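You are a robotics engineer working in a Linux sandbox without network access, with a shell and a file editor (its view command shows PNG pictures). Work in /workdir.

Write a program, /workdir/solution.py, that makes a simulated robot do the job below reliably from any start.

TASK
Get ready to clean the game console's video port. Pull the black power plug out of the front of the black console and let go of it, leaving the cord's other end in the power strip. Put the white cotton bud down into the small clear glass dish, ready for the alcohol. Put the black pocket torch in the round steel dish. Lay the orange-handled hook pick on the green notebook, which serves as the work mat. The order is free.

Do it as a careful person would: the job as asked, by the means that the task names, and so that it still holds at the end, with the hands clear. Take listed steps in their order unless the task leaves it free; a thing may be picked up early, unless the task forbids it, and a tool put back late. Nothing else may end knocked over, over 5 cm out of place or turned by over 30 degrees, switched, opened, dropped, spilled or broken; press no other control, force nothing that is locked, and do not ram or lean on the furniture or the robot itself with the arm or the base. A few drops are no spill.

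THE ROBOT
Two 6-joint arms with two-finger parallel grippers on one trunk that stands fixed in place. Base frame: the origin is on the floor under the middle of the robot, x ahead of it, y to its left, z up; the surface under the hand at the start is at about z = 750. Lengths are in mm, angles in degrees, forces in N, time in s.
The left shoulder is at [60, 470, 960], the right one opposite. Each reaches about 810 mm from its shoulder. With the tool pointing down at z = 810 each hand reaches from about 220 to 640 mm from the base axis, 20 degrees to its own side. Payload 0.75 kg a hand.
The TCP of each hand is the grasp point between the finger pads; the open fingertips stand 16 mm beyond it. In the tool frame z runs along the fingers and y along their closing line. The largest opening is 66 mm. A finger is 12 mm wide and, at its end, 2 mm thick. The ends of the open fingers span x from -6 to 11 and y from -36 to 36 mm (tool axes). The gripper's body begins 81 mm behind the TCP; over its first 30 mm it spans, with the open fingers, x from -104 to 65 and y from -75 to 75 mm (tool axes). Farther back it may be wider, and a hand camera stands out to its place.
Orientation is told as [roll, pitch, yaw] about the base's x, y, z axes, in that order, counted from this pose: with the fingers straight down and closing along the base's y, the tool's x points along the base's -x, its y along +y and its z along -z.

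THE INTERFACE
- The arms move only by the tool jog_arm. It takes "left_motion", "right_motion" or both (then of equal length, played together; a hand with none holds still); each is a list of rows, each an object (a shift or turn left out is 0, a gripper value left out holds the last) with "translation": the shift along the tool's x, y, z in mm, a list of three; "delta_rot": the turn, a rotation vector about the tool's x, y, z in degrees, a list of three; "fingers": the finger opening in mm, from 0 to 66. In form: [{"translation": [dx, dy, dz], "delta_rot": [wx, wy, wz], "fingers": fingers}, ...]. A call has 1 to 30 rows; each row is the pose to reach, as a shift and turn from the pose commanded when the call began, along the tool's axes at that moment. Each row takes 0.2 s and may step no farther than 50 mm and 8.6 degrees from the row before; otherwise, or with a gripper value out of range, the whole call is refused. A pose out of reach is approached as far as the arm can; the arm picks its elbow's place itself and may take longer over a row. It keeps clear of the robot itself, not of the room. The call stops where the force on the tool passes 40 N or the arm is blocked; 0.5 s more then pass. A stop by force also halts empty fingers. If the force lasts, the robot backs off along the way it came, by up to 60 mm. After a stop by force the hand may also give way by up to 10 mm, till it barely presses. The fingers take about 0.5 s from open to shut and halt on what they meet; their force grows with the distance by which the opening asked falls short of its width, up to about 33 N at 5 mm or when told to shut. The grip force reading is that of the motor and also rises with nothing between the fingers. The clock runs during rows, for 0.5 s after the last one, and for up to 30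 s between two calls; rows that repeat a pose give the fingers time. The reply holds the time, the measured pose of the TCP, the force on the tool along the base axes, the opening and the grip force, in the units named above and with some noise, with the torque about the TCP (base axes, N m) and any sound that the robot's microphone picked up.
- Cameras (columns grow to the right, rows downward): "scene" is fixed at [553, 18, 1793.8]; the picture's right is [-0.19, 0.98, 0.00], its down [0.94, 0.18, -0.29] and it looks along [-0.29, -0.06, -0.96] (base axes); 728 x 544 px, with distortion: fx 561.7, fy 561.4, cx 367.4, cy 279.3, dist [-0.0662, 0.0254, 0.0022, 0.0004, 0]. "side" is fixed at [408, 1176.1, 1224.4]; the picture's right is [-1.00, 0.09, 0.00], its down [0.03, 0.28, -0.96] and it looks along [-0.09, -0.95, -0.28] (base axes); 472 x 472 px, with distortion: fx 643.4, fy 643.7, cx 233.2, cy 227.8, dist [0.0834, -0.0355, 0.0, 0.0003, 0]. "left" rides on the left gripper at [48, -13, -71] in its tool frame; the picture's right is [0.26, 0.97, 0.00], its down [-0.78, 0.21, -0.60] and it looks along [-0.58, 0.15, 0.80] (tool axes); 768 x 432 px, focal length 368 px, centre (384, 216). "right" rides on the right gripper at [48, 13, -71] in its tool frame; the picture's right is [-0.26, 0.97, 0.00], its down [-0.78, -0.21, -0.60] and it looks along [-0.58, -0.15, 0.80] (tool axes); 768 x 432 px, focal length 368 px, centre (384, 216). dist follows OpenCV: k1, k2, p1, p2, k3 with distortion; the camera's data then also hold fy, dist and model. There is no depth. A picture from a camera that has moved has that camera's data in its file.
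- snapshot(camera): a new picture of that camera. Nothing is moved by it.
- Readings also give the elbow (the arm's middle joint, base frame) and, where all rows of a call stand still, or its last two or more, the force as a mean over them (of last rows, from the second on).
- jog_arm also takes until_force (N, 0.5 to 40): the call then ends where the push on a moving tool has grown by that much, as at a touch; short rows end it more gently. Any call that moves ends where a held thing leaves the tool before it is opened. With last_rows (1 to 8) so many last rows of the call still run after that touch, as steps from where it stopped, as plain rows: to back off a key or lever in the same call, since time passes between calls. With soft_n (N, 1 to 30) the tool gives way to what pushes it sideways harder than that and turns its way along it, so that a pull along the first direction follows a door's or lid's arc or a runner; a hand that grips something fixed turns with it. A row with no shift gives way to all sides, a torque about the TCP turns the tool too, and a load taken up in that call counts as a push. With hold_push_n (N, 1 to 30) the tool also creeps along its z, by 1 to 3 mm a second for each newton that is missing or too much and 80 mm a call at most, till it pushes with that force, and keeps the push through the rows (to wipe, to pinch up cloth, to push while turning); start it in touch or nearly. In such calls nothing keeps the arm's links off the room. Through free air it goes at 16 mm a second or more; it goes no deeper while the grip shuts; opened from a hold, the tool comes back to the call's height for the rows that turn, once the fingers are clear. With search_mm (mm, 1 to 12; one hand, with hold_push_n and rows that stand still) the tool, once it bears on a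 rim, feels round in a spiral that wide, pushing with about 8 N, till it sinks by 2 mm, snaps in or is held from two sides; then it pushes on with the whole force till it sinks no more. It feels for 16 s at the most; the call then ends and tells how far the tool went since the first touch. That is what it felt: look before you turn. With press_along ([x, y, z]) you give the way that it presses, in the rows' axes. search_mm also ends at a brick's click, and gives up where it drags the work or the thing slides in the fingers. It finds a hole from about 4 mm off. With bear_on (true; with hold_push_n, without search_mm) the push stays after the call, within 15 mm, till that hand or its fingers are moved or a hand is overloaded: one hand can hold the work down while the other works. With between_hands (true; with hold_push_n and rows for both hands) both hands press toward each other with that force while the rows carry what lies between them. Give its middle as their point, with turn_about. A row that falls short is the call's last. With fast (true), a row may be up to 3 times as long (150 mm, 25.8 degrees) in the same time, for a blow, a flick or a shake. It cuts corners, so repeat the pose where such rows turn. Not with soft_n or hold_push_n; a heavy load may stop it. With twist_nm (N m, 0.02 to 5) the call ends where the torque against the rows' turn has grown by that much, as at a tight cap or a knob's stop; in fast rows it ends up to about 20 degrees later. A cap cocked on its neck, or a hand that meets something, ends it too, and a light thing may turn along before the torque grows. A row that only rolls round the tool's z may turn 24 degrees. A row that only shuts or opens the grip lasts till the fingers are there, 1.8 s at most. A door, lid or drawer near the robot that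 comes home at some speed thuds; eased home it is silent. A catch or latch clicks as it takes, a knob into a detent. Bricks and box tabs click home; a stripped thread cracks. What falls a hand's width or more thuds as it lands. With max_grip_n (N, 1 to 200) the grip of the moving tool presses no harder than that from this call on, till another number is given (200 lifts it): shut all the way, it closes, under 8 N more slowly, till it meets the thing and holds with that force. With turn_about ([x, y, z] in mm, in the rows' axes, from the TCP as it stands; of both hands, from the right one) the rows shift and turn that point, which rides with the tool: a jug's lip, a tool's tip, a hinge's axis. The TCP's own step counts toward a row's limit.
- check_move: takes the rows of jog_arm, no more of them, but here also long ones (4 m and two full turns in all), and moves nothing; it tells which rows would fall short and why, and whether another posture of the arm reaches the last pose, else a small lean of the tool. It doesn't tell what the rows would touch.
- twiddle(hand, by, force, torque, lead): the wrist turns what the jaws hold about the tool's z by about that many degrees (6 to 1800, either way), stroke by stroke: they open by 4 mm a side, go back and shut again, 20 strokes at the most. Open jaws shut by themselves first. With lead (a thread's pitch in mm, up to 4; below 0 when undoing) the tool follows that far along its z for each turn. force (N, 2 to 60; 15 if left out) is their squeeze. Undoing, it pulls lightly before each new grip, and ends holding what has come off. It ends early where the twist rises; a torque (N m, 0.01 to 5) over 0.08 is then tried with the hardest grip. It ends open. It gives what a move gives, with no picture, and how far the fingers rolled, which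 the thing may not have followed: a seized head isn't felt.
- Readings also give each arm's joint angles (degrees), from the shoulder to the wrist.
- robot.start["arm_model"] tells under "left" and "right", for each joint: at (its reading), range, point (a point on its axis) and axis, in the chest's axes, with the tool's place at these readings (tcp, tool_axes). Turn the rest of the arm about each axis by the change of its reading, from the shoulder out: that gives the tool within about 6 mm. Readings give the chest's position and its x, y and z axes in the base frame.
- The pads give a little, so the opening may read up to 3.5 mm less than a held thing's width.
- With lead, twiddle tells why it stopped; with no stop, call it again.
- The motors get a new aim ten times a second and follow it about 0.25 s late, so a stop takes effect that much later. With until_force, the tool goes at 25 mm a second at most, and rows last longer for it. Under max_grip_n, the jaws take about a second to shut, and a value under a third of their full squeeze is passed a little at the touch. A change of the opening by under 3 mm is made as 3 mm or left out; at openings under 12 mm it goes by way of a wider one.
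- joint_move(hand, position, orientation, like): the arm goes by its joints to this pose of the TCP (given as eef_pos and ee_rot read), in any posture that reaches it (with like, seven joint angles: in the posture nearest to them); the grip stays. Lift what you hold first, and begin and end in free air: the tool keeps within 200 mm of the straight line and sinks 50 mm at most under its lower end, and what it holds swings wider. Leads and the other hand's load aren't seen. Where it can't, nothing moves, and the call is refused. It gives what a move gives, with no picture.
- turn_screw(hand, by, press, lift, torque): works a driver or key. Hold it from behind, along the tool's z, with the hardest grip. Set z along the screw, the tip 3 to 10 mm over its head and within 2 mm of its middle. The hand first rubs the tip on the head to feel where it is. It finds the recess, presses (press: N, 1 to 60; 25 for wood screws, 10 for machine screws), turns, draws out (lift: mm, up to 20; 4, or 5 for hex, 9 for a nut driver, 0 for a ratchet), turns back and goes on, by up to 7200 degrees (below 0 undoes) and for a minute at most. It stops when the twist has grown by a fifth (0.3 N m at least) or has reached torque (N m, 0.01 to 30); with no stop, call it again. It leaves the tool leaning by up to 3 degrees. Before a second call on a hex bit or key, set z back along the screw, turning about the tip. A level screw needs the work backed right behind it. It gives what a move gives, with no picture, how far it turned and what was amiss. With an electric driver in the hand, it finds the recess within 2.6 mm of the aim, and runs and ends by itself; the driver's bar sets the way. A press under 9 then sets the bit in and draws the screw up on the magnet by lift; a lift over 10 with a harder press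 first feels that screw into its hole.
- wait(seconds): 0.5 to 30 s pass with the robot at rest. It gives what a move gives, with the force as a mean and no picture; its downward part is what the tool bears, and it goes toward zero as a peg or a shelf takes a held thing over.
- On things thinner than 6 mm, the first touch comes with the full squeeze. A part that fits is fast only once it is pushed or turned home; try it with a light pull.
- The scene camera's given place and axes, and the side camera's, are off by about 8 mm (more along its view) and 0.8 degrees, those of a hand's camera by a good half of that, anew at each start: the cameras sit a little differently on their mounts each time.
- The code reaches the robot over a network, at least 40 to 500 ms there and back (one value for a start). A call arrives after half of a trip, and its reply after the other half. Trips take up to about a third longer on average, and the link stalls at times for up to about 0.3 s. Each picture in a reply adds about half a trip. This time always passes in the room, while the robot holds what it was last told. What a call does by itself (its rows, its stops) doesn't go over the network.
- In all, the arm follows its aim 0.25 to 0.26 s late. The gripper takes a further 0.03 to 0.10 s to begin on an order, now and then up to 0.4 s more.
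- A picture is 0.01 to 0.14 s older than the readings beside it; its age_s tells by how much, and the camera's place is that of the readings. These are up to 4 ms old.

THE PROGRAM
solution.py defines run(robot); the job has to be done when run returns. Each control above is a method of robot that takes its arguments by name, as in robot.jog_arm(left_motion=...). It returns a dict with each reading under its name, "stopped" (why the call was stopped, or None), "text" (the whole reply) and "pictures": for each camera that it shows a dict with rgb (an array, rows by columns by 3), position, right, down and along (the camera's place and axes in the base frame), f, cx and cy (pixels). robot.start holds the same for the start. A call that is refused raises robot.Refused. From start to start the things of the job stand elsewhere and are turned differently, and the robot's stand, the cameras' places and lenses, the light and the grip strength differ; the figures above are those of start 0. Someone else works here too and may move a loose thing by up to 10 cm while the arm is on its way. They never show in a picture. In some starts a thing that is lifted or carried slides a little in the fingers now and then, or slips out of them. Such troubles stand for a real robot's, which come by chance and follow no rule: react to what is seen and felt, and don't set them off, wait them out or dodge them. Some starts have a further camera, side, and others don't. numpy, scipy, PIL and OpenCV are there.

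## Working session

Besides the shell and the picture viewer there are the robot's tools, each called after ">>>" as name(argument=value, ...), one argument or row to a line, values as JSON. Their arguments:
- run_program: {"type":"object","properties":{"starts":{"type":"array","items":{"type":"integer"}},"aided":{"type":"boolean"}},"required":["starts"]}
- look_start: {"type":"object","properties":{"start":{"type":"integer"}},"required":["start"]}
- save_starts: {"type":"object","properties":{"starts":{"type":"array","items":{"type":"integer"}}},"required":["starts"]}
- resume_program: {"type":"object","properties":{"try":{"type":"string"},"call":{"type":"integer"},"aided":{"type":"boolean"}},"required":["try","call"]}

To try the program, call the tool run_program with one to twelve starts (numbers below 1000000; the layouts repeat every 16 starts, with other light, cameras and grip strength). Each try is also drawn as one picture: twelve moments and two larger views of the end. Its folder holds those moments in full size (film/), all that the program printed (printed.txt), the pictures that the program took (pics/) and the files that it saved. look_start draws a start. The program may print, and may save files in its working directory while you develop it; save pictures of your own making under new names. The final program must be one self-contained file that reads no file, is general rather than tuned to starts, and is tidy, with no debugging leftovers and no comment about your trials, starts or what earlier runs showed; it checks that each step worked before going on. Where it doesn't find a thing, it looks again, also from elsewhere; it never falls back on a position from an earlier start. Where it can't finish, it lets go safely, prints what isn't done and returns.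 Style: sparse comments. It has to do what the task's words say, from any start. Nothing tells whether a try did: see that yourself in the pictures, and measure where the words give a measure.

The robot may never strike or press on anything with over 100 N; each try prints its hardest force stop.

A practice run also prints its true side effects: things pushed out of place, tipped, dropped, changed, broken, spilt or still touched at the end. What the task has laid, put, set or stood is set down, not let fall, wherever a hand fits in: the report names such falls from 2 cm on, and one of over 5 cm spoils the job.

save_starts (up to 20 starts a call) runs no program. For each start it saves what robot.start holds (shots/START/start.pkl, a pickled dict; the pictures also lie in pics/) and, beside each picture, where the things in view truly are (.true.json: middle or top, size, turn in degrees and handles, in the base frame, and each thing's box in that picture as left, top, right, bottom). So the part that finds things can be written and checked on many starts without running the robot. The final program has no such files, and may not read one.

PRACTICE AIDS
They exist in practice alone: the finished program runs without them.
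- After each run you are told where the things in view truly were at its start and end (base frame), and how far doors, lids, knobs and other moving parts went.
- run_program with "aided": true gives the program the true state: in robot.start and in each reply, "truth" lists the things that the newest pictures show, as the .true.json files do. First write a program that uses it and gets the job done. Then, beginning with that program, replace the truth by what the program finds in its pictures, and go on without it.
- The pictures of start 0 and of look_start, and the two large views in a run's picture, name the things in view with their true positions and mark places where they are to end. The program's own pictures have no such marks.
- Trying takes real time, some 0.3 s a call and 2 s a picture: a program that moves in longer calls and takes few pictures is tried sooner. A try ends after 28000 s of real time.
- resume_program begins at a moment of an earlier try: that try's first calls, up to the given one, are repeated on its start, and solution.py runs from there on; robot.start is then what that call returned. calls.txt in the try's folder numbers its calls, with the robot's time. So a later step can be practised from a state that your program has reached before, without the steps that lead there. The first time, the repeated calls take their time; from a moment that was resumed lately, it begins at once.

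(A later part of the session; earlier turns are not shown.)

```bash
cd /workdir; cat src/c_plan.py
```

```text
# ---------------------------------------------------------------- planning

@dataclass(frozen=True)
class Shape:
    """A rounded box standing on the table, its middle `ahead` and `left` of the spot where it is seen."""
    length: float
    width: float
    rounding: float
    height: float
    ahead: float = 0.0
    left: float = 0.0
    wall: float = np.inf

    def distance(self, spot, points):
        apart = points - spot.position
        local = np.stack([apart @ heading(spot.yaw) - self.ahead, apart @ heading(spot.yaw + 90) - self.left], -1)
        excess = np.abs(local) - (np.array([self.length, self.width]) / 2 - self.rounding)
        flat = norm(np.maximum(excess, 0)) + np.minimum(excess.max(-1), 0) - self.rounding
        return np.maximum(np.maximum(flat, -flat - self.wall), points[..., 2] - TABLE - self.height)

    def outline(self, spot):
        angles = np.radians(np.arange(0, 360, 15))
        around = np.stack([np.cos(angles), np.sin(angles)], -1)
        local = np.clip(1.5 * around, -1, 1) * (np.array([self.length, self.width]) / 2 - self.rounding)
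        local = local + around * (self.rounding + 6) + [self.ahead, self.left]
        flat = spot.position[:2] + local @ np.array([heading(spot.yaw)[:2], heading(spot.yaw + 90)[:2]])
        return np.vstack([np.c_[flat, np.full(len(flat), TABLE + z)] for z in (0, self.height)])


SHAPES = {"torch": Shape(110, 22, 11, 23), "pick": Shape(136, 18, 9, 18, ahead=35.5), "bud": Shape(76, 6, 3, 5),
          "notebook": Shape(210, 155, 0, 13), "steel dish": Shape(150, 150, 75, 42, wall=13),
          "glass": Shape(47, 47, 23.5, 34, wall=5), "console": Shape(220, 270, 0, 60, ahead=80, left=84)}
CONSOLE_CORNER = Shape(120, 80, 0, 56, ahead=0, left=15)
TALL_ROW = Shape(400, 600, 0, 205, ahead=145, left=-470)
PLUG_FROM_LIGHT = np.array([-43.0, -14.0])
PLUG_HEIGHT = 29.0
FLOORS = {"notebook": 13.0, "steel dish": 13.5, "glass": 5.0}
PLATFORM_FRONT, PLATFORM_TOP = 175.0, 833.0


@dataclass(frozen=True)
class Handling:
    """How a loose thing is taken: `ahead` of its middle, between `gaps` when held, with the tool off upright by so much."""
    home: str
    radius: float
    opening: float
    gaps: tuple
    tilts: tuple
    leans: tuple
    ahead: float = 0.0


HANDLING = {"torch": Handling("steel dish", 9.5, 40, (10, 25), (0, -10, 10, -20, 20), (0, -6, 6, -12, 12)),
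            "pick": Handling("notebook", 8.5, 36, (9, 22), (0, -10, 10, -20, 20, -30, 30), (0, -6, 6, -12, 12)),
            "bud": Handling("glass", 2.5, 20, (-1, 7), (0, -6, 6, -12, 12), (0, -4, 4, -8, 8), ahead=13.0)}


@dataclass
class Load:
    """A thing in the fingers: its spot and its axes, x along it, in the tool frame."""
    name: str
    position: np.ndarray
    axes: np.ndarray

    def corners(self):
        shape, radius = SHAPES[self.name], HANDLING[self.name].radius + 1.5
        ends = shape.ahead + np.linspace(-0.5, 0.5, 7) * shape.length
        return self.position + hull_points(ends, (-radius, radius), (-radius, radius)) @ self.axes.T

    def tool_poses(self, positions, axes):
        """The tool poses that bring the thing to these."""
        axes = axes @ self.axes.T
        return positions - axes @ self.position, axes


def fingertips(gap):
    return hull_points((-6, 11), (-gap / 2 - 2.5, gap / 2 + 2.5), (TIP,))


def hand_points(gap):
    fingers = [fingertips(gap)] + [finger_section(gap, side, z) for side in (-1, 1) for z in (TIP, 5, -8, -22, -40, -60)]
    camera = hull_points((35, 62), (-32, 0, 32), (-64,))
    body = hull_points(np.linspace(-104, 65, 7), np.linspace(-75, 75, 7), (-81, -111))
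    wrist = hull_points((-45, 0, 45), (-45, 0, 45), (-160, -220))
    return np.vstack(fingers + [camera, body, wrist, hull_points((-120,), (-30, 30), (-100, -145))])


def placed(points, positions, axes):
    """Tool-frame points at each of many tool poses."""
    return positions[..., None, :] + points @ np.swapaxes(axes, -1, -2)


class Table:
    """What is known of the things on the table."""

    def __init__(self):
        self.spots = {}

    def clearance(self, points, skip=()):
        """For each set of points, its least distance to the things and to the robot's platform."""
        gaps = [np.maximum(points[..., 0] - PLATFORM_FRONT, points[..., 2] - PLATFORM_TOP)]
        gaps += [SHAPES[name].distance(spot, points) for name, spot in self.spots.items() if name not in skip]
        if "console" in self.spots:
            gaps.append(TALL_ROW.distance(self.spots["console"], points))
        return np.min(gaps, axis=0).min(-1)

    def floor(self, position):
        """The height over the table of what a thing at this place lies on."""
        for name in ("notebook", "steel dish"):
            if name in self.spots:
                solid = replace(SHAPES[name], wall=np.inf)
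                if solid.distance(self.spots[name], np.r_[position[:2], 0]) < 0:
                    return FLOORS[name]
        return 0.0

    def strain(self, arm, positions, axes, points, skip=()):
        """A cost that rises near joint limits and obstacles, and is infinite where a pose won't do."""
        slack = np.minimum(arm.slack(positions, axes), arm.slack(positions + 60 * UP, axes))
        room = self.clearance(placed(points, positions, axes), skip)
        cost = 0.5 * np.maximum(14 - slack, 0) + 0.03 * np.maximum(14 - room, 0) ** 2 + 20 * (room < 0)
        return np.where((slack > 0) & (room > -8), cost, np.inf)

    def grips(self, arm, name, spot):
        """Ways to take a thing, as (cost, position, axes, load), the easiest first."""
        handling = HANDLING[name]
        floor = arm.table + self.floor(spot.position)
        middle = np.r_[spot.position[:2], floor + handling.radius]
        tips = fingertips(0.8 * handling.opening)
        found = []
        for yaw, tilt, lean in product((spot.yaw, spot.yaw + 180), handling.tilts, handling.leans):
            axes = turn(lean * heading(yaw)) @ attitude(yaw, tilt)
            point = middle + handling.ahead * heading(yaw)
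            position = point + axes[:, 2] * (floor - point[2] - (tips @ axes[2]).min()) / axes[2, 2]
            own_axes = euler("Z", spot.yaw if name == "pick" else yaw)
            load = Load(name, axes.T @ (middle - position), axes.T @ own_axes)
            found.append([6 * abs(tilt) / max(handling.tilts) + 9 * abs(lean) / max(handling.leans), position, axes, load])
        poses = (np.array([way[k] for way in found]) for k in (1, 2))
        below = [n for n in FLOORS if n == "notebook" and self.floor(spot.position) == FLOORS[n]]
        for way, cost in zip(found, self.strain(arm, *poses, hand_points(handling.opening), [name] + below)):
            way[0] += cost
        return sorted((way for way in found if np.isfinite(way[0])), key=lambda way: way[0])

    def home_poses(self, arm, name):
        """Poses of a thing in its place, with a cost for each."""
        handling = HANDLING[name]
        home = self.spots[handling.home]
        base = np.r_[home.position[:2], arm.table + FLOORS[handling.home] + handling.radius]
        if name == "bud":
            # Its lower end goes near the wall, or it would topple over the rim.
            yaws, slopes = np.array(list(product(np.arange(0, 360, 10), (50, 44, 56)))).T
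            axes = euler("ZY", np.c_[yaws, -slopes])
            return base + 3 * UP - 11.5 * np.array([heading(y) for y in yaws]) + 35.5 * axes[:, :, 0], axes, 0.4 * np.abs(slopes - 50)
        yaws = np.arange(0, 360, 10.0)
        axes = euler("ZY", np.c_[home.yaw + yaws, 0 * yaws])
        across = np.abs(np.sin(np.radians(yaws))) * (name == "pick")
        return base - SHAPES[name].ahead * axes[:, :, 0], axes, 2 * across

    def midway_poses(self, arm, other, name):
        """Poses of a thing on the bare table from which the other arm can take it."""
        shape, handling = SHAPES[name], HANDLING[name]
        x, y, yaws = np.array(list(product(range(220, 420, 20), range(-80, 81, 20), range(0, 360, 15))), float).T
        positions, axes = np.c_[x, y, 0 * x + arm.table + handling.radius], euler("ZY", np.c_[yaws, 0 * yaws])
        room = self.clearance(placed(Load(name, np.zeros(3), np.eye(3)).corners(), positions, axes), [name])
        keep = room > min(20, room.max() - 5)
        positions, axes, room = positions[keep], axes[keep], room[keep]
        taking = [self.strain(other, positions + handling.ahead * flip[0, 0] * axes[:, :, 0] + (TIP - handling.radius) * UP,
                              axes @ flip @ FINGERS_DOWN, hand_points(handling.opening), [name])
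                  for flip in (np.eye(3), euler("Z", 180))]
        return positions, axes, np.min(taking, axis=0) + 0.15 * np.maximum(50 - room, 0)

    def set_down(self, arm, poses, load=None, start=None):
        """The best (cost, position, axes) for the tool to bring its load to one of these poses."""
        load, start = (arm.load, arm.joints) if load is None else (load, start)
        positions, axes = load.tool_poses(*poses[:2])
        handling = HANDLING[load.name]
        turning = np.abs(arm.inverse(positions, axes) - start)[:, 3:].sum(1)
        cost = poses[2] + 0.02 * turning + self.strain(arm, positions, axes, hand_points(handling.opening), [load.name, "notebook"])
        best = cost.argmin()
        return cost[best], positions[best], axes[best]

    def transfer(self, arms, name, like=None):
        """The arm and grip that bring a thing home, or else to where the other arm can take over."""
        plans = []
        for arm, other in (arms, arms[::-1]):
            grips = self.grips(arm, name, self.spots[name])
            goals = [(self.home_poses(arm, name), 0, grips)]
            if grips and norm(self.spots[HANDLING[name].home].position - other.shoulder) < norm(self.spots[HANDLING[name].home].position - arm.shoulder):
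                goals.append((self.midway_poses(arm, other, name), 18, grips[:2]))
            for poses, extra, ways in goals:
                for cost, position, axes, load in ways:
                    total = cost + extra + self.set_down(arm, poses, load, arm.inverse(position, axes))[0]
                    total += 0 if like is None else 0.03 * norm(turn_vector(like.T @ axes))
                    plans.append((total, arm, position, axes, load, extra > 0))
        return min((plan for plan in plans if np.isfinite(plan[0])), key=lambda plan: plan[0], default=None)

    def viewpoint(self, arm, outline, distance, like, avoid=()):
        """The tool pose, if any, from which the hand's camera sees an outline best. It is near the attitude `like`."""
        own = arm.own_view()
        rows, cols = own.hidden.shape
        middle = outline.mean(0)
        aims = own.rays(np.array(list(product((0.17, 0.33, 0.5, 0.67, 0.83), (0.18, 0.3, 0.42, 0.56)))) * [cols, rows])
        attitudes = np.array([attitude(yaw_of(-like[:, 0]) + spin, tilt) for spin in range(0, 360, 30) for tilt in (0, -15, 15, 30)] + [like])
        index, aim, scale = np.array(list(product(range(len(attitudes)), range(len(aims)), (10, 13)))).T
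        axes = attitudes[index]
        rays = np.einsum("nij,nj->ni", axes, aims[aim])
        positions = middle - rays * distance * scale[:, None] / 10 - axes @ own.position
        pixels = np.rint(own.project((outline - positions[:, None]) @ axes)).astype(int)
        inside = ((pixels > 8) & (pixels < [cols - 8, rows - 8])).all(-1)
        seen = inside & (own.hidden[pixels[..., 1].clip(0, rows - 1), pixels[..., 0].clip(0, cols - 1)] == 0)
        slant = np.degrees(np.arccos(-rays[:, 2]))
        cost = 120 * (1 - seen.mean(1)) + 0.06 * norm(turn_vector(like.T @ axes)) + 0.012 * slant ** 2 + (scale - 10)
        for position in avoid:
            cost += 0.3 * np.maximum(100 - norm(positions + axes @ own.position - position), 0)
        ahead = (positions[:, 0] > PLATFORM_FRONT) & (norm((positions - arm.shoulder)[:, :2]) > 220)
        fit = np.flatnonzero(ahead & (arm.slack(positions, axes) > 4))
        fit = fit[np.argsort(cost[fit])[:400]]
        points = placed(arm.points(), positions[fit], axes[fit])
        fit = fit[(self.clearance(points) > 20) & (points[..., 2].min(-1) > TABLE + 62)]
        return (cost[fit[0]], positions[fit[0]], axes[fit[0]]) if len(fit) else None
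```

```bash
cd /workdir; cat src/d_job.py
```

```text
# ---------------------------------------------------------------- the job

# Poses as (x, y toward the arm's own side, z, yaw inward, tilt).
PARKED = (330, 540, 1020, 0, 0)
CALIBRATION = ((300, 330, 1000, 0, 0), (390, 190, 1000, 0, 0), (260, 130, 980, -28, 0), (340, 370, 950, 35, 0),
               (440, 200, 990, 15, -15), (340, 150, 900, -10, 14), (300, 60, 930, -45, 0), (400, 300, 900, 20, 0))
VIEW_DISTANCE = {"torch": 220, "pick": 220, "bud": 190, "notebook": 380, "steel dish": 290, "glass": 190, "console": 290}
SURE = {"torch": 0.6, "pick": 0.6, "bud": 0.7, "notebook": 0.6, "steel dish": 0.5, "glass": 0.55, "console": 0.45}
WORK_AREA = (180, -600), (660, 450)
CONSOLE_AREA = (500, -450), (850, 250)
GLASS_AND_BUD = Shape(80, 80, 40, 45)
PULL = 36.0


class Job:
    def __init__(self, robot):
        self.robot = robot
        readings = dict(robot.start)
        self.arms = tuple(Arm(robot, side, readings) for side in ("left", "right"))
        self.table = Table()
        self.scene = View(robot.start["pictures"]["scene"])
        self.pulled = self.unplugged = False

    def other(self, arm):
        return self.arms[arm is self.arms[0]]

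    def nearest(self, position):
        return min(self.arms, key=lambda arm: norm(position - arm.shoulder))

    # ------------------------------------------------------------ moving

    def posture(self, arm, pose):
        x, y, z, yaw, tilt = pose
        return np.array([x, arm.sign * y, z], float), attitude(-arm.sign * yaw, tilt)

    def travel(self, arm, position, axes, rest=1):
        """Rise as far as needed, swing over and come down to a pose."""
        points = arm.points()
        ends = (arm.pose, (position, axes))
        for height in (58, 80, 110, 150, 190, 230):
            raised = [(p + max(0, TABLE + height - placed(points, p, r)[:, 2].min()) * UP, r) for p, r in ends]
            joints = [arm.inverse(*pose) for pose in raised]
            swept = placed(points, *arm.forward(np.linspace(*joints, 30)))
            room = self.table.clearance(swept, [arm.load.name] if arm.load else [])
            if swept[..., 2].min() > TABLE + 54 and room.min() > min(20, room[0] - 2, room[-1] - 2):
                break
        if norm(raised[0][0] - ends[0][0]) > 6:
            arm.line(*raised[0], rest=0)
        sinks = norm(raised[1][0] - position) > 6
        arm.swing(joints[1], rest=0 if sinks else rest)
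        if sinks:
            arm.line(position, axes, rest=rest)

    def park(self, arm):
        position, axes = self.posture(arm, PARKED)
        if norm(arm.pose[0] - position) > 40:
            self.travel(arm, position, axes)

    def go(self, arm, position, axes, rest=1):
        self.park(self.other(arm))
        self.travel(arm, position, axes, rest)

    def calibrate(self, arm):
        pictures = []
        for shift in ((0, 0, 0, 0, 0), (25, -35, 15, -12, 0)):
            for pose in CALIBRATION:
                arm.swing(arm.inverse(*self.posture(arm, np.add(pose, shift))), rest=4)
                pictures.append(arm.snapshot())
            if arm.calibrate(pictures):
                break
        self.park(arm)
        return True

    # ------------------------------------------------------------ looking

    def overview(self):
        for arm in self.arms:
            self.park(arm)
        self.scene = View(self.robot.snapshot(camera="scene")["pictures"]["scene"])
        return True

    def detect(self, arm, view, name, near, floor=0.0):
        spots = FINDERS[name](view, near - 175, near + 175, arm.table + floor)
        return next((s for s in spots if s.score >= SURE[name]), None)

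    def look(self, arm, name, guess, like=None, avoid=(), shape=None):
        """A picture of where a thing is thought to be, if the arm can take one."""
        shape = shape or (CONSOLE_CORNER if name == "console" else SHAPES[name])
        if not arm.load:
            arm.opening = OPEN
        if like is None:
            like = attitude(0 if name == "console" else yaw_of(guess.position - arm.shoulder))
        viewpoint = self.table.viewpoint(arm, shape.outline(guess), VIEW_DISTANCE[name], like, avoid)
        if viewpoint is None:
            return None
        self.go(arm, *viewpoint[1:], rest=4)
        return arm.look()

    def guesses(self, name):
        """Places to look for a thing, the likeliest first."""
        area = CONSOLE_AREA if name == "console" else WORK_AREA
        last = self.table.spots.get(name)
        if last:
            yield last
            yield last
            self.overview()
        yield from FINDERS[name](self.scene, *area, TABLE)[:3]
        grid = [np.array([x, y, TABLE]) for x in np.arange(area[0][0] + 90, area[1][0] - 90, 130)
                for y in np.arange(area[0][1] + 120, area[1][1] - 60, 130)]
        start = last.position if last else np.mean(grid, axis=0)
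        yield from (Spot(place) for place in sorted(grid, key=lambda place: norm(place - start)))

    def locate(self, name, arm=None, like=None):
        """Find a thing with a hand's camera, close by and in full view."""
        tried = []
        for guess in self.guesses(name):
            for _ in range(3):
                seer = arm or self.nearest(guess.position)
                view = self.look(seer, name, guess, like, tried)
                if view is None:
                    break
                tried.append(view.position)
                floor = self.table.floor(guess.position) if name in HANDLING else 0.0
                spot = self.detect(seer, view, name, guess.position, floor)
                if spot is None:
                    break
                if spot.whole and norm((spot.position - guess.position)[:2]) < 45:
                    self.table.spots[name] = spot
                    return spot
                guess = spot
        raise Missing(f"the {name} was not found")

    def known(self, name):
        return self.table.spots.get(name) or self.locate(name)

    # ------------------------------------------------------------ loose things

    def take(self, name):
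        """Pick a thing up with the arm that suits best, and return that arm."""
        plan = self.table.transfer(self.arms, name)
        for _ in range(4):
            if plan is None:
                raise Trouble(f"the {name} is out of reach")
            arm, like = plan[1], plan[3]
            spot = self.locate(name, arm, like)
            plan = self.table.transfer(self.arms, name, like)
            if plan and plan[1] is arm and norm(turn_vector(like.T @ plan[3])) < 45:
                break
        else:
            raise Trouble(f"the {name} does not stay put")
        _, arm, position, axes, load, _ = plan
        handling = HANDLING[name]
        arm.opening = handling.opening
        self.go(arm, position + 50 * UP, axes)
        height = arm.touch(position, axes)
        if height > 6:
            raise Trouble(f"the fingers met something above the {name}")
        if not self.table.floor(spot.position):
            arm.table += height
        along = load.axes[:, 0]
        load.position = load.position + along * (along @ axes.T @ (position + height * UP - arm.pose[0]))
        arm.fingers(0, rest=5)
        if not handling.gaps[0] <= arm.gap <= handling.gaps[1]:
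            raise Trouble(f"the fingers did not shut on the {name}")
        arm.load = load
        arm.line(arm.pose[0] + 60 * UP, speed=12)
        self.check_hold(arm)
        return arm

    def holds(self, arm):
        low, high = HANDLING[arm.load.name].gaps
        if arm.load.name == "bud" and arm.gap < high:
            own = arm.own_view()
            return stick_in_fingers(View(arm.snapshot(), own.position, own.axes)) > 0.03
        return low <= arm.gap <= high

    def check_hold(self, arm):
        if not self.holds(arm):
            raise Trouble(f"the {arm.load.name} is not in the fingers")

    def forget_load(self, arm):
        position, axes = arm.pose
        self.table.spots[arm.load.name] = Spot(position + axes @ arm.load.position, yaw_of(axes @ arm.load.axes[:, 0]))
        arm.load = None

    def deliver(self, arm):
        """Put what the arm holds in its place, or else where the other arm can take over."""
        name, table = arm.load.name, self.table
        cost, position, axes = table.set_down(arm, table.home_poses(arm, name))
        if np.isfinite(cost):
            self.locate(HANDLING[name].home, arm, attitude(yaw_of(-axes[:, 0])))
            cost, position, axes = table.set_down(arm, table.home_poses(arm, name))
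        if not np.isfinite(cost):
            self.lay_aside(arm, self.other(arm))
        elif name == "bud":
            self.stand_bud(arm, position, axes)
        else:
            self.lay(arm, position, axes)

    def lay(self, arm, position, axes):
        self.go(arm, position + 55 * UP, axes)
        self.check_hold(arm)
        if arm.touch(position, axes, above=9) > 8:
            raise Trouble(f"the {arm.load.name} met something above its place")
        self.release(arm, HANDLING[arm.load.name].opening)

    def lay_aside(self, arm, *takers):
        for taker in (*takers, arm):
            cost, position, axes = self.table.set_down(arm, self.table.midway_poses(arm, taker, arm.load.name))
            if np.isfinite(cost):
                return self.lay(arm, position, axes)
        raise Trouble(f"no place for the {arm.load.name} is in reach")

    def stand_bud(self, arm, position, axes):
        inward = heading(yaw_of(-axes[:, 0]))
        self.go(arm, position + 60 * UP + 9 * inward, axes)
        self.check_hold(arm)
        for height, speed in ((42, 8), (32, 6), (14, 6), (5, 4), (0, 4)):
            arm.line(position + height * UP + min(9, 0.3 * height) * inward, axes, speed, rest=2)
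        self.release(arm, 16)

    def release(self, arm, opening):
        position, axes = arm.pose
        if arm.load:
            self.forget_load(arm)
        for gap in np.linspace(arm.gap + 5, max(opening, arm.gap + 12), 3):
            arm.fingers(min(gap, OPEN), rest=1)
        arm.line(position - 30 * axes[:, 2] + 25 * UP, speed=12, rest=0)

    def bud_in_glass(self):
        glass = self.locate("glass")
        arm, views = self.nearest(glass.position), []
        for _ in range(3):
            view = self.look(arm, "glass", glass, None, [v.position for v in views], GLASS_AND_BUD)
            if view is None:
                break
            if any(leaning_bud((view, other), glass.position, arm.table) > 0.6 for other in views):
                return True
            views.append(view)
        return False

    def is_home(self, name):
        """Look whether a thing lies in its place. What was last seen far from it doesn't."""
        home = HANDLING[name].home
        if norm((self.known(name).position - self.known(home).position)[:2]) > SHAPES[home].length / 2 + 20:
            return False
        if name == "bud":
            return self.bud_in_glass()
        place, spot, shape = self.locate(home), self.locate(name), SHAPES[name]
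        ends = spot.position + np.outer(shape.ahead + np.array([-0.5, 0.5]) * shape.length, heading(spot.yaw))
        return replace(SHAPES[home], wall=np.inf, height=200).distance(place, ends).max() < -6

    def put_away(self, name):
        """One move toward having a thing in its place. True once it is seen there."""
        arm = next((arm for arm in self.arms if arm.load), None)
        if arm is None and self.is_home(name):
            return True
        self.deliver(arm or self.take(name))
        return False

    # ------------------------------------------------------------ the plug

    def plug_grip(self, console):
        ahead = heading(console.yaw)
        tilts = np.arange(20, 56, 5)
        axes = np.array([attitude(console.yaw, tilt) for tilt in tilts])
        plug = (console.position + PLUG_FROM_LIGHT @ [ahead, heading(console.yaw + 90)])[:2]
        ways = []
        for arm in self.arms:
            positions = np.r_[plug, arm.table + PLUG_HEIGHT] - 9 * axes[:, :, 2]
            cost = sum(self.table.strain(arm, positions + shift, axes, hand_points(42), ["console"])
                       for shift in (0, -PULL * ahead - 16 * UP))
            ways += zip(cost + 0.1 * np.abs(tilts - 35), [arm] * len(tilts), positions, axes)
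        cost, *way = min(ways, key=lambda way: way[0])
        if not np.isfinite(cost):
            raise Trouble("the plug is out of reach")
        return way

    def pull(self, arm, ahead):
        """Draw the held plug straight back, more briskly if the force limit ends a gentle pull."""
        start, axes = arm.pose
        for speed in (4, 8, 16, 24):
            try:
                arm.line(start - PULL * ahead, axes, speed)
            except Trouble:
                arm.fingers(0)
            if not 15 < arm.gap < 26:
                raise Trouble("the plug slipped from the fingers")
            if (start - arm.pose[0]) @ ahead > 0.7 * PULL:
                return
        raise Trouble("the plug does not come out")

    def unplug(self):
        if self.unplugged:
            return True
        console = self.locate("console", self.plug_grip(self.known("console"))[0])
        arm, position, axes = self.plug_grip(console)
        ahead = heading(console.yaw)
        arm.opening = 42.0
        self.go(arm, position - 30 * axes[:, 2] + 35 * UP, axes)
        for back, speed in ((30, 12), (14, 8), (5, 5), (0, 4)):
            arm.line(position - back * axes[:, 2], axes, speed, rest=2)
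        arm.fingers(0, rest=5)
        if 15 < arm.gap < 26:
            self.pulled = True
            self.pull(arm, ahead)
            lowest = (fingertips(arm.gap) @ axes[2]).min()
            arm.touch(np.r_[(position - PULL * ahead)[:2], arm.table - lowest], axes, above=4, stages=((6, 5.0), (0, 5.0)))
        elif not self.pulled or arm.gap > 12:
            raise Trouble("the fingers did not shut on the plug")
        self.release(arm, 42)
        self.unplugged = norm(self.locate("console", arm).position - console.position) < 0.5 * PULL
        return self.unplugged

    # ------------------------------------------------------------ the whole

    def recover(self):
        """After trouble: find out what the hands hold, and bring them into free air."""
        for arm in self.arms:
            for _ in range(3):
                try:
                    if arm.load and not self.holds(arm):
                        self.forget_load(arm)
                    if arm.load:
                        arm.line(arm.pose[0] + max(0, TABLE + 80 - arm.pose[0][2]) * UP, speed=12)
                    elif arm.pose[0][2] < TABLE + 80:
                        self.release(arm, arm.gap)
                    arm.resync()
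                    break
                except Trouble:
                    continue

    def persist(self, step, *args, tries=9):
        """Repeat a step until it is seen to be done. Returns what stood in its way, if anything."""
        reason = "it did not hold"
        while tries > 0:
            tries -= 1
            try:
                if step(*args):
                    return None
            except Trouble as trouble:
                reason = str(trouble)
                tries -= 4 * isinstance(trouble, Missing)
                self.recover()
        return reason

    def empty_hands(self):
        for arm in self.arms:
            if arm.load:
                self.lay_aside(arm)
        return True

    def stand_back(self):
        for arm in self.arms:
            self.park(arm)
        return True

    def do(self):
        for arm in self.arms:
            arm.resync()
        self.persist(self.overview)
        for arm in self.arms:
            self.persist(self.calibrate, arm, tries=3)
        for name in ("console", "notebook", "steel dish", "torch", "glass", "pick", "bud"):
            self.persist(self.known, name, tries=2)
        steps = {"the torch is not in the steel dish": (self.put_away, "torch"), "the plug is not pulled": (self.unplug,),
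                 "the pick is not on the notebook": (self.put_away, "pick"), "the bud is not in the glass": (self.put_away, "bud")}
        # The second round looks at everything again and mends what has changed.
        reasons = {}
        for lack, step in [*steps.items()] * 2:
            reasons[lack] = self.persist(*step)
            self.persist(self.empty_hands, tries=3)
        self.persist(self.stand_back, tries=3)
        for lack, reason in reasons.items():
            if reason:
                print(f"Not done: {lack} ({reason}).")


def run(robot):
    Job(robot).do()
```

```bash
cd /workdir; ls; ls dev; for f in dev/build.sh dev/tr.sh dev/tail_log.py dev/tail_run.py dev/ds.py dev/mkset.py dev/common.py dev/mont.py; do echo "=== $f"; cat $f; done; ls runs 2>/dev/null | tail -30; ls set | wc -l
```

```text
dev
pics
runs
set
shots
solution.py
src
start0
view
ba.py
ba2.py
build.sh
calt.py
camerr.py
chk.py
chk2.py
common.py
ds.py
fm.py
held.py
jt.py
lag.py
lay.py
lib0.py
mkset.py
mont.py
moves.py
pnp.py
rl.py
tail_log.py
tail_run.py
tail_survey.py
thand.py
tips.py
tplan.py
tr.sh
tsc.py
zoom.py
zoom2.py
=== dev/build.sh
#!/bin/bash
cd /workdir
if [ "$1" = final ]; then cat src/*.py > solution.py; else (cat src/*.py dev/tail_log.py; echo "DEVSNAP=${1:-0}"; cat dev/tail_run.py) > solution.py; fi
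python3 -c "import ast;ast.parse(open('solution.py').read())" && wc -l solution.py
=== dev/tr.sh
#!/bin/bash
# tr.sh run from to
awk -v a=${2:-0} -v b=${3:-9999} '{c=substr($2,2)+0; if(c>=a&&c<=b) print}' /workdir/runs/$1*/trace.txt | grep -v "look(\|fingers([a-z]*,[1-9]" | sed -E 's/^ *[0-9.]+ //; s/,view,/,/; s/\[([-0-9]+)\.[0-9], ([-0-9]+)\.[0-9], ([-0-9]+)\.[0-9]\]/[\1,\2,\3]/' | awk '/detect.*None/{n++; if(n>2){next}} !/detect.*None/{if(n>2)print "   ...",n,"misses"; n=0} {print}' | cut -c1-130
=== dev/tail_log.py


import pickle as _pk
class _Log:
    def __init__(s,robot):
        s.r=robot; s.start=robot.start; s.Refused=robot.Refused; s.log=[('start',{},s.pack(robot.start))]; s.truth={}; s.time=0; s.n=0; s.note(robot.start)
    def pack(s,d):
        d=dict(d)
        if d.get('pictures'): d['pictures']={c:dict(p,rgb=cv2.imencode('.png',np.ascontiguousarray(p['rgb']))[1]) for c,p in d['pictures'].items()}
        return d
    def note(s,d):
        s.time=d.get('time_s',s.time)
        for t in d.get('truth') or []: s.truth[t['name']]=t
    def mark(s,tag,**kw): s.log.append(('mark',dict(kw,tag=tag),{}))
    def __getattr__(s,n):
        def f(**kw):
            d=getattr(s.r,n)(**kw); s.n+=1; s.note(d); s.log.append((n,kw,s.pack(d))); return d
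        return f
    def dump(s): _pk.dump(s.log,open('log.pkl','wb'))
=== dev/tail_run.py


import time as _t, traceback as _tb
_run=run; _r=[None]; _txt=[]
def _say(*a):
    _txt.append('%6.1f c%d '%(_r[0].time,_r[0].n)+' '.join(str(x) for x in a))
def _fmt(v):
    if isinstance(v,Arm): return v.side
    if isinstance(v,Spot): return 'Spot(%.0f,%.0f|%.0f s%.2f%s)'%(*v.position[:2],v.yaw,v.score,'' if v.whole else ' part')
    if isinstance(v,View): return 'view'
    if isinstance(v,np.ndarray): return str(v.round(1).tolist()) if v.shape==(3,) else ('R(y%.0f t%.0f)'%(yaw_of(-v[:,0]),np.degrees(np.arcsin(-v[2,0]))) if v.shape==(3,3) else '..')
    if isinstance(v,(float,np.floating)): return '%.1f'%v
    if isinstance(v,(list,tuple)): return '..'
    return str(v)
def _trace(cls,n,pre=False):
    if not hasattr(cls,n): return
    f=getattr(cls,n)
    def g(s,*a,**k):
        head=n+'('+','.join(_fmt(x) for x in ((s,) if cls is Arm else ())+a)+')'
        if pre: _say('>',head)
        try: out=f(s,*a,**k)
        except Trouble as e: _say(head,'TROUBLE',e); raise
        extra=''
        if cls is Arm: extra='pos %s gap %.1f F%.0f'%(_fmt(s.pose[0]),s.gap,s.readings[s.side+'_gripper_force'])
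        if n=='calibrate' and cls is Arm: _r[0].mark('caldone',side=s.side,ok=out,errors=s.errors); extra=str(s.errors.round(1))
        if n=='look' and out is not None: _r[0].mark('looked',side=a[0].side,name=a[1],guess=a[2].position,table=a[0].table,width=a[0].width,load=a[0].load and vars(a[0].load).copy())
        if not pre or out is not None: _say(head,'->',_fmt(out),extra)
        return out
    setattr(cls,n,g)
for _n in ('take','deliver','unplug','release','recover','overview','pull','lay_aside'): _trace(Job,_n,True)
for _n in ('look','detect','holds','is_home'): _trace(Job,_n)
for _n in ('touch','fingers','calibrate'): _trace(Arm,_n)
def _ftrace(n):
    f=globals()[n]
    def g(*a):
        out=f(*a); _say(n,'%.3f'%out); return out
    globals()[n]=g
_ftrace('leaning_bud'); _ftrace('stick_in_fingers')
_jog=Arm.jog
def _jog2(s,*a,**k):
    out=_jog(s,*a,**k)
    if out: _say('STOPPED',s.side,out,'pos',_fmt(s.pose[0]),'gap',s.gap)
    return out
Arm.jog=_jog2
if DEVSNAP:
    _ch=Job.check_hold
    def _ch2(s,arm):
        if arm.pose[0][2]>800: arm.snapshot(); _r[0].mark('inhand',side=arm.side,name=arm.load.name,pose=arm.pose,load=vars(arm.load).copy())
        _ch(s,arm)
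    Job.check_hold=_ch2
    _rel=Job.release
    def _rel2(s,arm,*a,**k):
        arm.snapshot(); _r[0].mark('before release',side=arm.side,name=arm.load and arm.load.name,pose=arm.pose,load=arm.load and vars(arm.load).copy())
        _rel(s,arm,*a,**k)
    Job.release=_rel2
def run(robot):
    r=_r[0]=_Log(robot)
    try: _run(r)
    except Exception: _txt.append(_tb.format_exc()); print('EXC',_txt[-1][-300:])
    finally: r.dump(); open('trace.txt','w').write('\n'.join(_txt)+'\n')
=== dev/ds.py
from rl import *
def items(pat='*'):
    for f in sorted(glob.glob(f'/workdir/set/{pat}.pkl')):
        yield from pickle.load(open(f,'rb'))
def view(it):
    if it['side']=='scene': return S.View(unpack(it['pic']))
    v=S.View(unpack(it['pic']),it['position'],it['axes']); v.hidden=cv2.imdecode(it['hidden'],cv2.IMREAD_UNCHANGED); return v
def tag(it): return '%s:%d'%(it['run'].replace('_start','s'),it['n'])
def seen(v,n,T,shape=None):
    c,yaw=true_spot(n,T); o=(shape or (S.CONSOLE_CORNER if n=='console' else S.SHAPES[n])).outline(S.Spot(c+[5,0,0],yaw)); p=np.rint(v.project(o)).astype(int); h,w=v.hidden.shape
    ok=(p[:,0]>=0)&(p[:,0]<w)&(p[:,1]>=0)&(p[:,1]<h)&((o-v.position)@v.axes[:,2]>0)
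    return (ok&(v.hidden[p[:,1].clip(0,h-1),p[:,0].clip(0,w-1)]==0)).mean()
def crop(v,c,r=60,z=None,size=240,text=''):
    ch=S.Chart(v,c[2] if z is None else z,np.array(c)-r,np.array(c)+r,2*r/size); im=np.uint8(ch.rgb[:size,:size]*(0.6+0.4*ch.valid[:size,:size,None])); im=np.ascontiguousarray(im)
    cv2.putText(im,text,(2,12),0,0.4,(255,0,0),1); return im
=== dev/mkset.py
from rl import *
os.makedirs('/workdir/set',exist_ok=True)
for d0 in sorted(glob.glob('/workdir/runs/*/log.pkl')):
    run=d0.split('/')[-2]; out=f'/workdir/set/{run}.pkl'
    if os.path.exists(out) or int(run[:3])<6 or not runlog(run)[0][2].get('truth'): continue
    items=[]; n=0; last=None
    for kind,kw,d,A,T,mark in replay(run):
        n+=kind not in('mark','start')
        if kind=='snapshot': 
            last=(n,kw['camera'],d['pictures'][kw['camera']],dict(T),{t['name'] for t in d.get('truth') or []})
            if kw['camera']=='scene': items.append(dict(run=run,n=n,side='scene',pic=last[2],T=dict(T),table=750.,name=None,load=None,hidden=None))
        if kind=='mark' and kw['tag']=='looked':
            a=A[kw['side']]; a.load=kw['load'] and S.Load(**kw['load']); a.opening=kw['width']
            v=a.view(unpack(last[2]))
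            items.append(dict(run=run,n=last[0],side=a.side,pic=last[2],T=last[3],table=kw['table'],name=kw['name'],guess=kw['guess'],load=kw['load'] and kw['load']['name'],position=v.position,axes=v.axes,hidden=cv2.imencode('.png',v.hidden)[1]))
            a.load=None
    pickle.dump(items,open(out,'wb')); print(run,len(items))
=== dev/common.py
import pickle, json, glob, numpy as np, cv2
def load(s):
    return pickle.load(open(f'/workdir/shots/{s}/start.pkl','rb'))
def truth(s):
    T={}
    for f in glob.glob(f'/workdir/shots/{s}/pics/*.true.json'):
        for t in json.load(open(f))['things']: T.setdefault(t['name'],t)
    return T
def save(name,rgb): cv2.imwrite(f'/workdir/view/{name}.png',np.ascontiguousarray(rgb[...,::-1]))
def grid(ims,n):
    h=max(i.shape[0] for i in ims); w=max(i.shape[1] for i in ims)
    ims=[np.pad(i,((0,h-i.shape[0]),(0,w-i.shape[1]),(0,0))) for i in ims]
    while len(ims)%n: ims.append(np.zeros_like(ims[0]))
    return np.vstack([np.hstack(ims[i:i+n]) for i in range(0,len(ims),n)])
def runlog(r):
    return pickle.load(open(glob.glob(f'/workdir/runs/{r}*/log.pkl')[0],'rb'))
def pics(L):
    return [(tag,c,p,d) for tag,d in L for c,p in d.get('pictures',{}).items()]
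=== dev/mont.py
import sys
from rl import *
want=[int(c) for c in sys.argv[2].split(',')]; sc=float(sys.argv[3]) if len(sys.argv)>3 else 0.66
n=0; ims={}
for kind,kw,d in runlog(sys.argv[1]):
    n+=kind not in('mark','start')
    if kind=='snapshot' and n in want:
        im=cv2.resize(unpack(d['pictures'][kw['camera']])['rgb'],None,fx=sc,fy=sc,interpolation=cv2.INTER_AREA); cv2.putText(im,str(n),(5,18),0,0.6,(255,0,0),2); ims[n]=im
ims=[ims[n] for n in want if n in ims]
save('m',grid(ims,min(len(ims),int(sys.argv[4]) if len(sys.argv)>4 else 3)))
002_start0
003_start0
003_start11
003_start7
004_start16
006_start0
007_start0
008_start17
008_start18
008_start19
008_start21
6
```

View /workdir/start0/pics/000_scene.png

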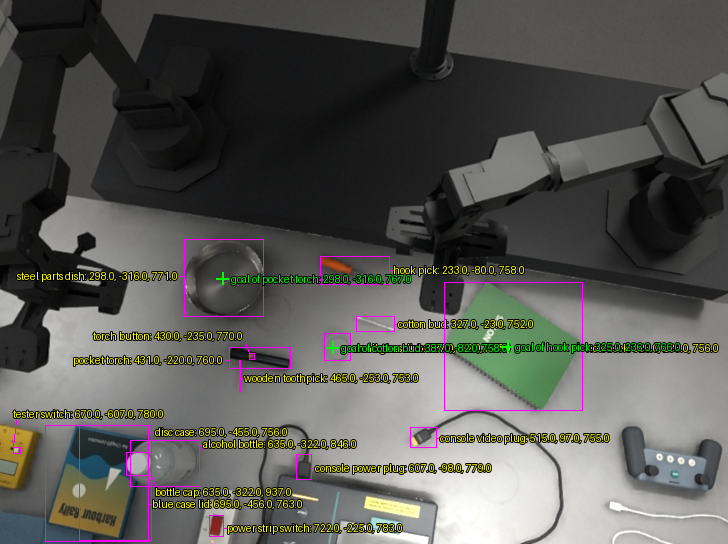

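```bash
cd /workdir; cat dev/rl.py; cat dev/thand.py; cat dev/tsc.py; dev/tr.sh 008_start17 | head -120
```

```text
import sys,os; sys.path.insert(0,'/workdir')
from common import *
np.set_printoptions(suppress=True,linewidth=200,precision=1)
import types
def source():
    m=types.ModuleType('S'); sys.modules['S']=m
    exec(compile(''.join(open(f).read() for f in sorted(glob.glob('/workdir/src/*.py'))),'S','exec'),m.__dict__); return m
S=source()
def unpack(p): return dict(p,rgb=cv2.imdecode(p['rgb'],cv2.IMREAD_COLOR))
class Fake: pass
def replay(run):
    """yields (kind, kw, reply, arms, truth, mark)"""
    L=runlog(run); f=Fake(); f.start=dict(L[0][2]); f.start['pictures']={c:unpack(p) for c,p in f.start['pictures'].items()}
    rd=dict(f.start); A={s:S.Arm(f,s,rd) for s in('left','right')}; T={}; mark=None
    for kind,kw,d in L:
        for t in d.get('truth') or []: T[t['name']]=t
        if 'left_eef_pos' in d: rd.update(d)
        if kind=='mark':
            mark=kw
            if kw['tag']=='caldone': A[kw['side']].errors=kw['errors']
        yield kind,kw,d,A,T,mark
NAMES={'torch':'pocket torch','pick':'hook pick','bud':'cotton bud','notebook':'notebook','steel dish':'steel parts dish','glass':'small glass dish','console':'console power plug'}
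def true_spot(n,T):
    t=T[NAMES[n]]; c=np.array(t['centre'],float); yaw=t['yaw']
    if n=='pick': c=c-35.5*S.heading(yaw)
    if n=='console': c=c+[43,14,0]; yaw=0
    if n=='notebook': yaw+=90
    return c,yaw
def report(n,spots,T,tol):
    c,yaw=true_spot(n,T); d=[np.linalg.norm((s.position-c)[:2]) for s in spots]
    good=[(s,k) for k,(s,e) in enumerate(zip(spots,d)) if e<tol]; bad=[s.score for s,e in zip(spots,d) if e>=tol]
    if not good: return None,max(bad+[0])
    s=good[0][0]; return (s.score,(s.position-c)[:2],0 if n in('glass','steel dish') else S.wrap(s.yaw-yaw,360 if n=='pick' else 180),s.whole),max(bad+[0])
from rl import *
inv={v:k for k,v in NAMES.items()}
for kind,kw,d,A,T,mark in replay(sys.argv[1]):
    if kind=='snapshot' and mark and mark['tag']=='look':
        v=A[kw['camera']].view(unpack(d['pictures'][kw['camera']])); n=inv[mark['name']]; c=true_spot(n,T)[0]
        print(kw['camera'],n,report(n,S.FINDERS[n](v,c-170,c+170,750.),T,20))
from rl import *
import time
names=sys.argv[1].split(',') if len(sys.argv)>1 else list(NAMES)
starts=sorted(int(x) for x in os.listdir('/workdir/shots'))
for n in names:
    out=[];t0=time.time()
    for s in starts:
        v=S.View(load(s)['pictures']['scene']); T=truth(s)
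        lo,hi=((180,-620),(680,460)) if n!='console' else ((500,-450),(900,250))
        g,b=report(n,S.FINDERS[n](v,lo,hi,750.),T,40)
        out.append('%d:%s/%.2f'%(s,'--' if g is None else '%.2f'%g[0]+('!' if abs(g[2])>8 else ''),b))
    print(n,'%.1fs'%((time.time()-t0)/len(starts)),' '.join(out))
c2 > overview()
c5 overview() -> True 
c21 calibrate(left,..) -> True [ 0.5 -0.4 -0.4 -1.2  2.6 -2.5  3.4  1.4 -4.1  0.2  0.3  0.2]
c38 calibrate(right,..) -> True [ 0.1  0.5 -0.2 -0.2 -2.5 -0.8 -5.2 -2.3  5.2  0.4  0.1  0.4]
c41 detect(right,console,[590,-200,750],0.0) -> None 
c43 detect(right,console,[590,-70,750],0.0) -> Spot(653,-84|0 s0.98) 
c45 detect(right,console,[653,-84,806],0.0) -> Spot(657,-87|-0 s0.93) 
c48 detect(left,notebook,[372,267,763],0.0) -> Spot(344,266|90 s0.93) 
c51 detect(right,steel dish,[329,-279,791],0.0) -> Spot(318,-274|0 s0.82) 
c53 detect(right,torch,[451,-230,760],0.0) -> Spot(440,-221|89 s1.09) 
c55 detect(right,glass,[512,-22,783],0.0) -> Spot(497,-19|0 s0.87) 
c57 detect(right,pick,[336,-99,758],0.0) -> Spot(326,-94|31 s0.93) 
c61 detect(left,bud,[335,48,752],0.0) -> Spot(312,51|161 s0.89) 
c61 is_home(torch) -> False 
c61 > take(torch)
c66 detect(right,torch,[440,-220,760],0.0) -> Spot(438,-220|89 s1.07) 
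c79 touch(right,[438,-220,766],R(y89 t-0)) -> -2.8 pos [438.7, -221.3, 763.2] gap 39.4 F0
c80 fingers(right,0) -> None pos [439,-221,763] gap 16.1 F33
c82 holds(right) -> True 
c82 take(torch) -> right 
c82 > deliver(right)
c85 detect(right,steel dish,[318,-274,791],0.0) -> Spot(305,-362|0 s0.77 part) 
c87 detect(right,steel dish,[305,-362,788],0.0) -> Spot(305,-364|0 s1.01) 
c89 holds(right) -> True 
c98 touch(right,[304,-363,776],R(y-20 t-0)) -> 2.0 pos [305.2, -362.8, 778.7] gap 15.8 F33
c99 > release(right,40)
c105 detect(right,steel dish,[305,-364,788],0.0) -> Spot(305,-360|0 s0.81) 
c107 detect(right,torch,[306,-363,772],13.5) -> Spot(313,-363|159 s0.78) 
c107 is_home(torch) -> True 
c107 > unplug()
c109 detect(right,console,[656,-86,806],0.0) -> Spot(658,-85|-0 s0.96) 
c115 fingers(right,0) -> None pos [609,-98,783] gap 20.8 F33
c115 > pull(right,[1,-0,0])
c116 STOPPED right stopped in row 6 (right hand): the force on the tool passed its limit at 40 N (the readings are from after the 
c117 fingers(right,0) -> None pos [606,-98,783] gap 20.8 F33
c118 STOPPED right stopped in row 5 (right hand): the force on the tool passed its limit at 40 N (the readings are from after the 
c119 fingers(right,0) -> None pos [601,-98,783] gap 20.8 F33
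c137 touch(right,[574,-98,766],R(y-0 t35)) -> -1.5 pos [582.4, -88.5, 765.1] gap 20.8 F33
c138 > release(right,42)
c145 detect(right,console,[658,-84,803],0.0) -> None 
c147 detect(right,console,[658,-84,803],0.0) -> None 
c147 > overview()
c149 overview() -> True 
c152 detect(right,console,[720,-70,750],0.0) -> None 
c154 detect(right,console,[590,-70,750],0.0) -> None 
   ... 8 misses
c167 unplug() TROUBLE the console was not found
c167 > recover()
c168 > unplug()
c170 detect(right,console,[658,-84,803],0.0) -> None 
c172 detect(right,console,[658,-84,803],0.0) -> None 
c172 > overview()
c174 overview() -> True 
c177 detect(right,console,[720,-70,750],0.0) -> None 
c179 detect(right,console,[590,-70,750],0.0) -> None 
   ... 8 misses
c191 unplug() TROUBLE the console was not found
c191 > recover()
c191 is_home(pick) -> False 
c191 > take(pick)
c195 detect(left,pick,[326,-93,758],0.0) -> Spot(313,-94|31 s0.97) 
c203 touch(left,[312,-92,769],R(y31 t0)) -> 3.0 pos [312.9, -92.7, 772.2] gap 36.3 F1
c204 fingers(left,0) -> None pos [313,-92,772] gap 15.2 F33
c206 holds(left) -> True 
c206 take(pick) -> left 
c206 > deliver(left)
c210 detect(left,notebook,[344,266,763],0.0) -> Spot(343,268|90 s0.94) 
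c212 holds(left) -> True 
c222 touch(left,[340,232,785],R(y90 t0)) -> 1.1 pos [341.5, 233.9, 786.2] gap 13.9 F33
c223 > release(left,36)
c230 detect(left,notebook,[343,268,766],0.0) -> Spot(339,264|90 s0.92) 
c232 detect(left,pick,[343,233,775],13.0) -> Spot(341,232|91 s0.94) 
c232 is_home(pick) -> True 
c232 is_home(bud) -> False 
c232 > take(bud)
c234 detect(left,bud,[312,50,752],0.0) -> Spot(312,52|161 s0.93) 
c244 touch(left,[324,47,769],R(y-19 t-0)) -> -0.6 pos [324.9, 46.4, 768.4] gap 20.8 F2
c245 fingers(left,0) -> None pos [326,46,768] gap 0.9 F33
c248 stick_in_fingers 0.103
c248 holds(left) -> True 
c248 take(bud) -> left 
c248 > deliver(left)
c251 detect(left,glass,[496,-18,783],0.0) -> Spot(487,-16|0 s0.90) 
c255 stick_in_fingers 1.075
c255 holds(left) -> True 
c261 > release(left,16)
c270 detect(right,glass,[487,-16,785],0.0) -> Spot(497,-18|0 s0.85) 
c276 leaning_bud 0.555
c278 leaning_bud 0.961
c278 is_home(bud) -> True 
c281 detect(right,steel dish,[305,-360,788],0.0) -> Spot(306,-361|0 s0.80) 
c283 detect(right,torch,[313,-363,770],13.5) -> Spot(302,-359|159 s0.75 part) 
c285 detect(right,torch,[301,-358,770],13.5) -> Spot(308,-362|159 s0.81) 
c285 is_home(torch) -> True 
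c285 > unplug()
c287 detect(right,console,[658,-84,803],0.0) -> None 
c289 detect(right,console,[658,-84,803],0.0) -> None 
c289 > overview()
c291 overview() -> True 
c294 detect(right,console,[720,-70,750],0.0) -> None 
c296 detect(right,console,[590,-70,750],0.0) -> None 
   ... 8 misses
c308 unplug() TROUBLE the console was not found
c308 > recover()
c308 > unplug()
c310 detect(right,console,[658,-84,803],0.0) -> None 
c312 detect(right,console,[658,-84,803],0.0) -> None 
c312 > overview()
c314 overview() -> True 
c317 detect(right,console,[720,-70,750],0.0) -> None 
c319 detect(right,console,[590,-70,750],0.0) -> None 
   ... 8 misses
c331 unplug() TROUBLE the console was not found
c331 > recover()
c334 detect(left,notebook,[339,264,766],0.0) -> Spot(341,266|90 s0.92) 
c336 detect(left,pick,[340,232,774],13.0) -> Spot(341,232|91 s0.94) 
c336 is_home(pick) -> True 
c341 detect(right,glass,[497,-17,780],0.0) -> Spot(497,-19|0 s0.80) 
c346 leaning_bud 0.586
c348 leaning_bud 0.926
```

```bash
cd /workdir/dev; python3 mont.py 008_start17 109,145 1.0 2
```

```text
(no output)
```

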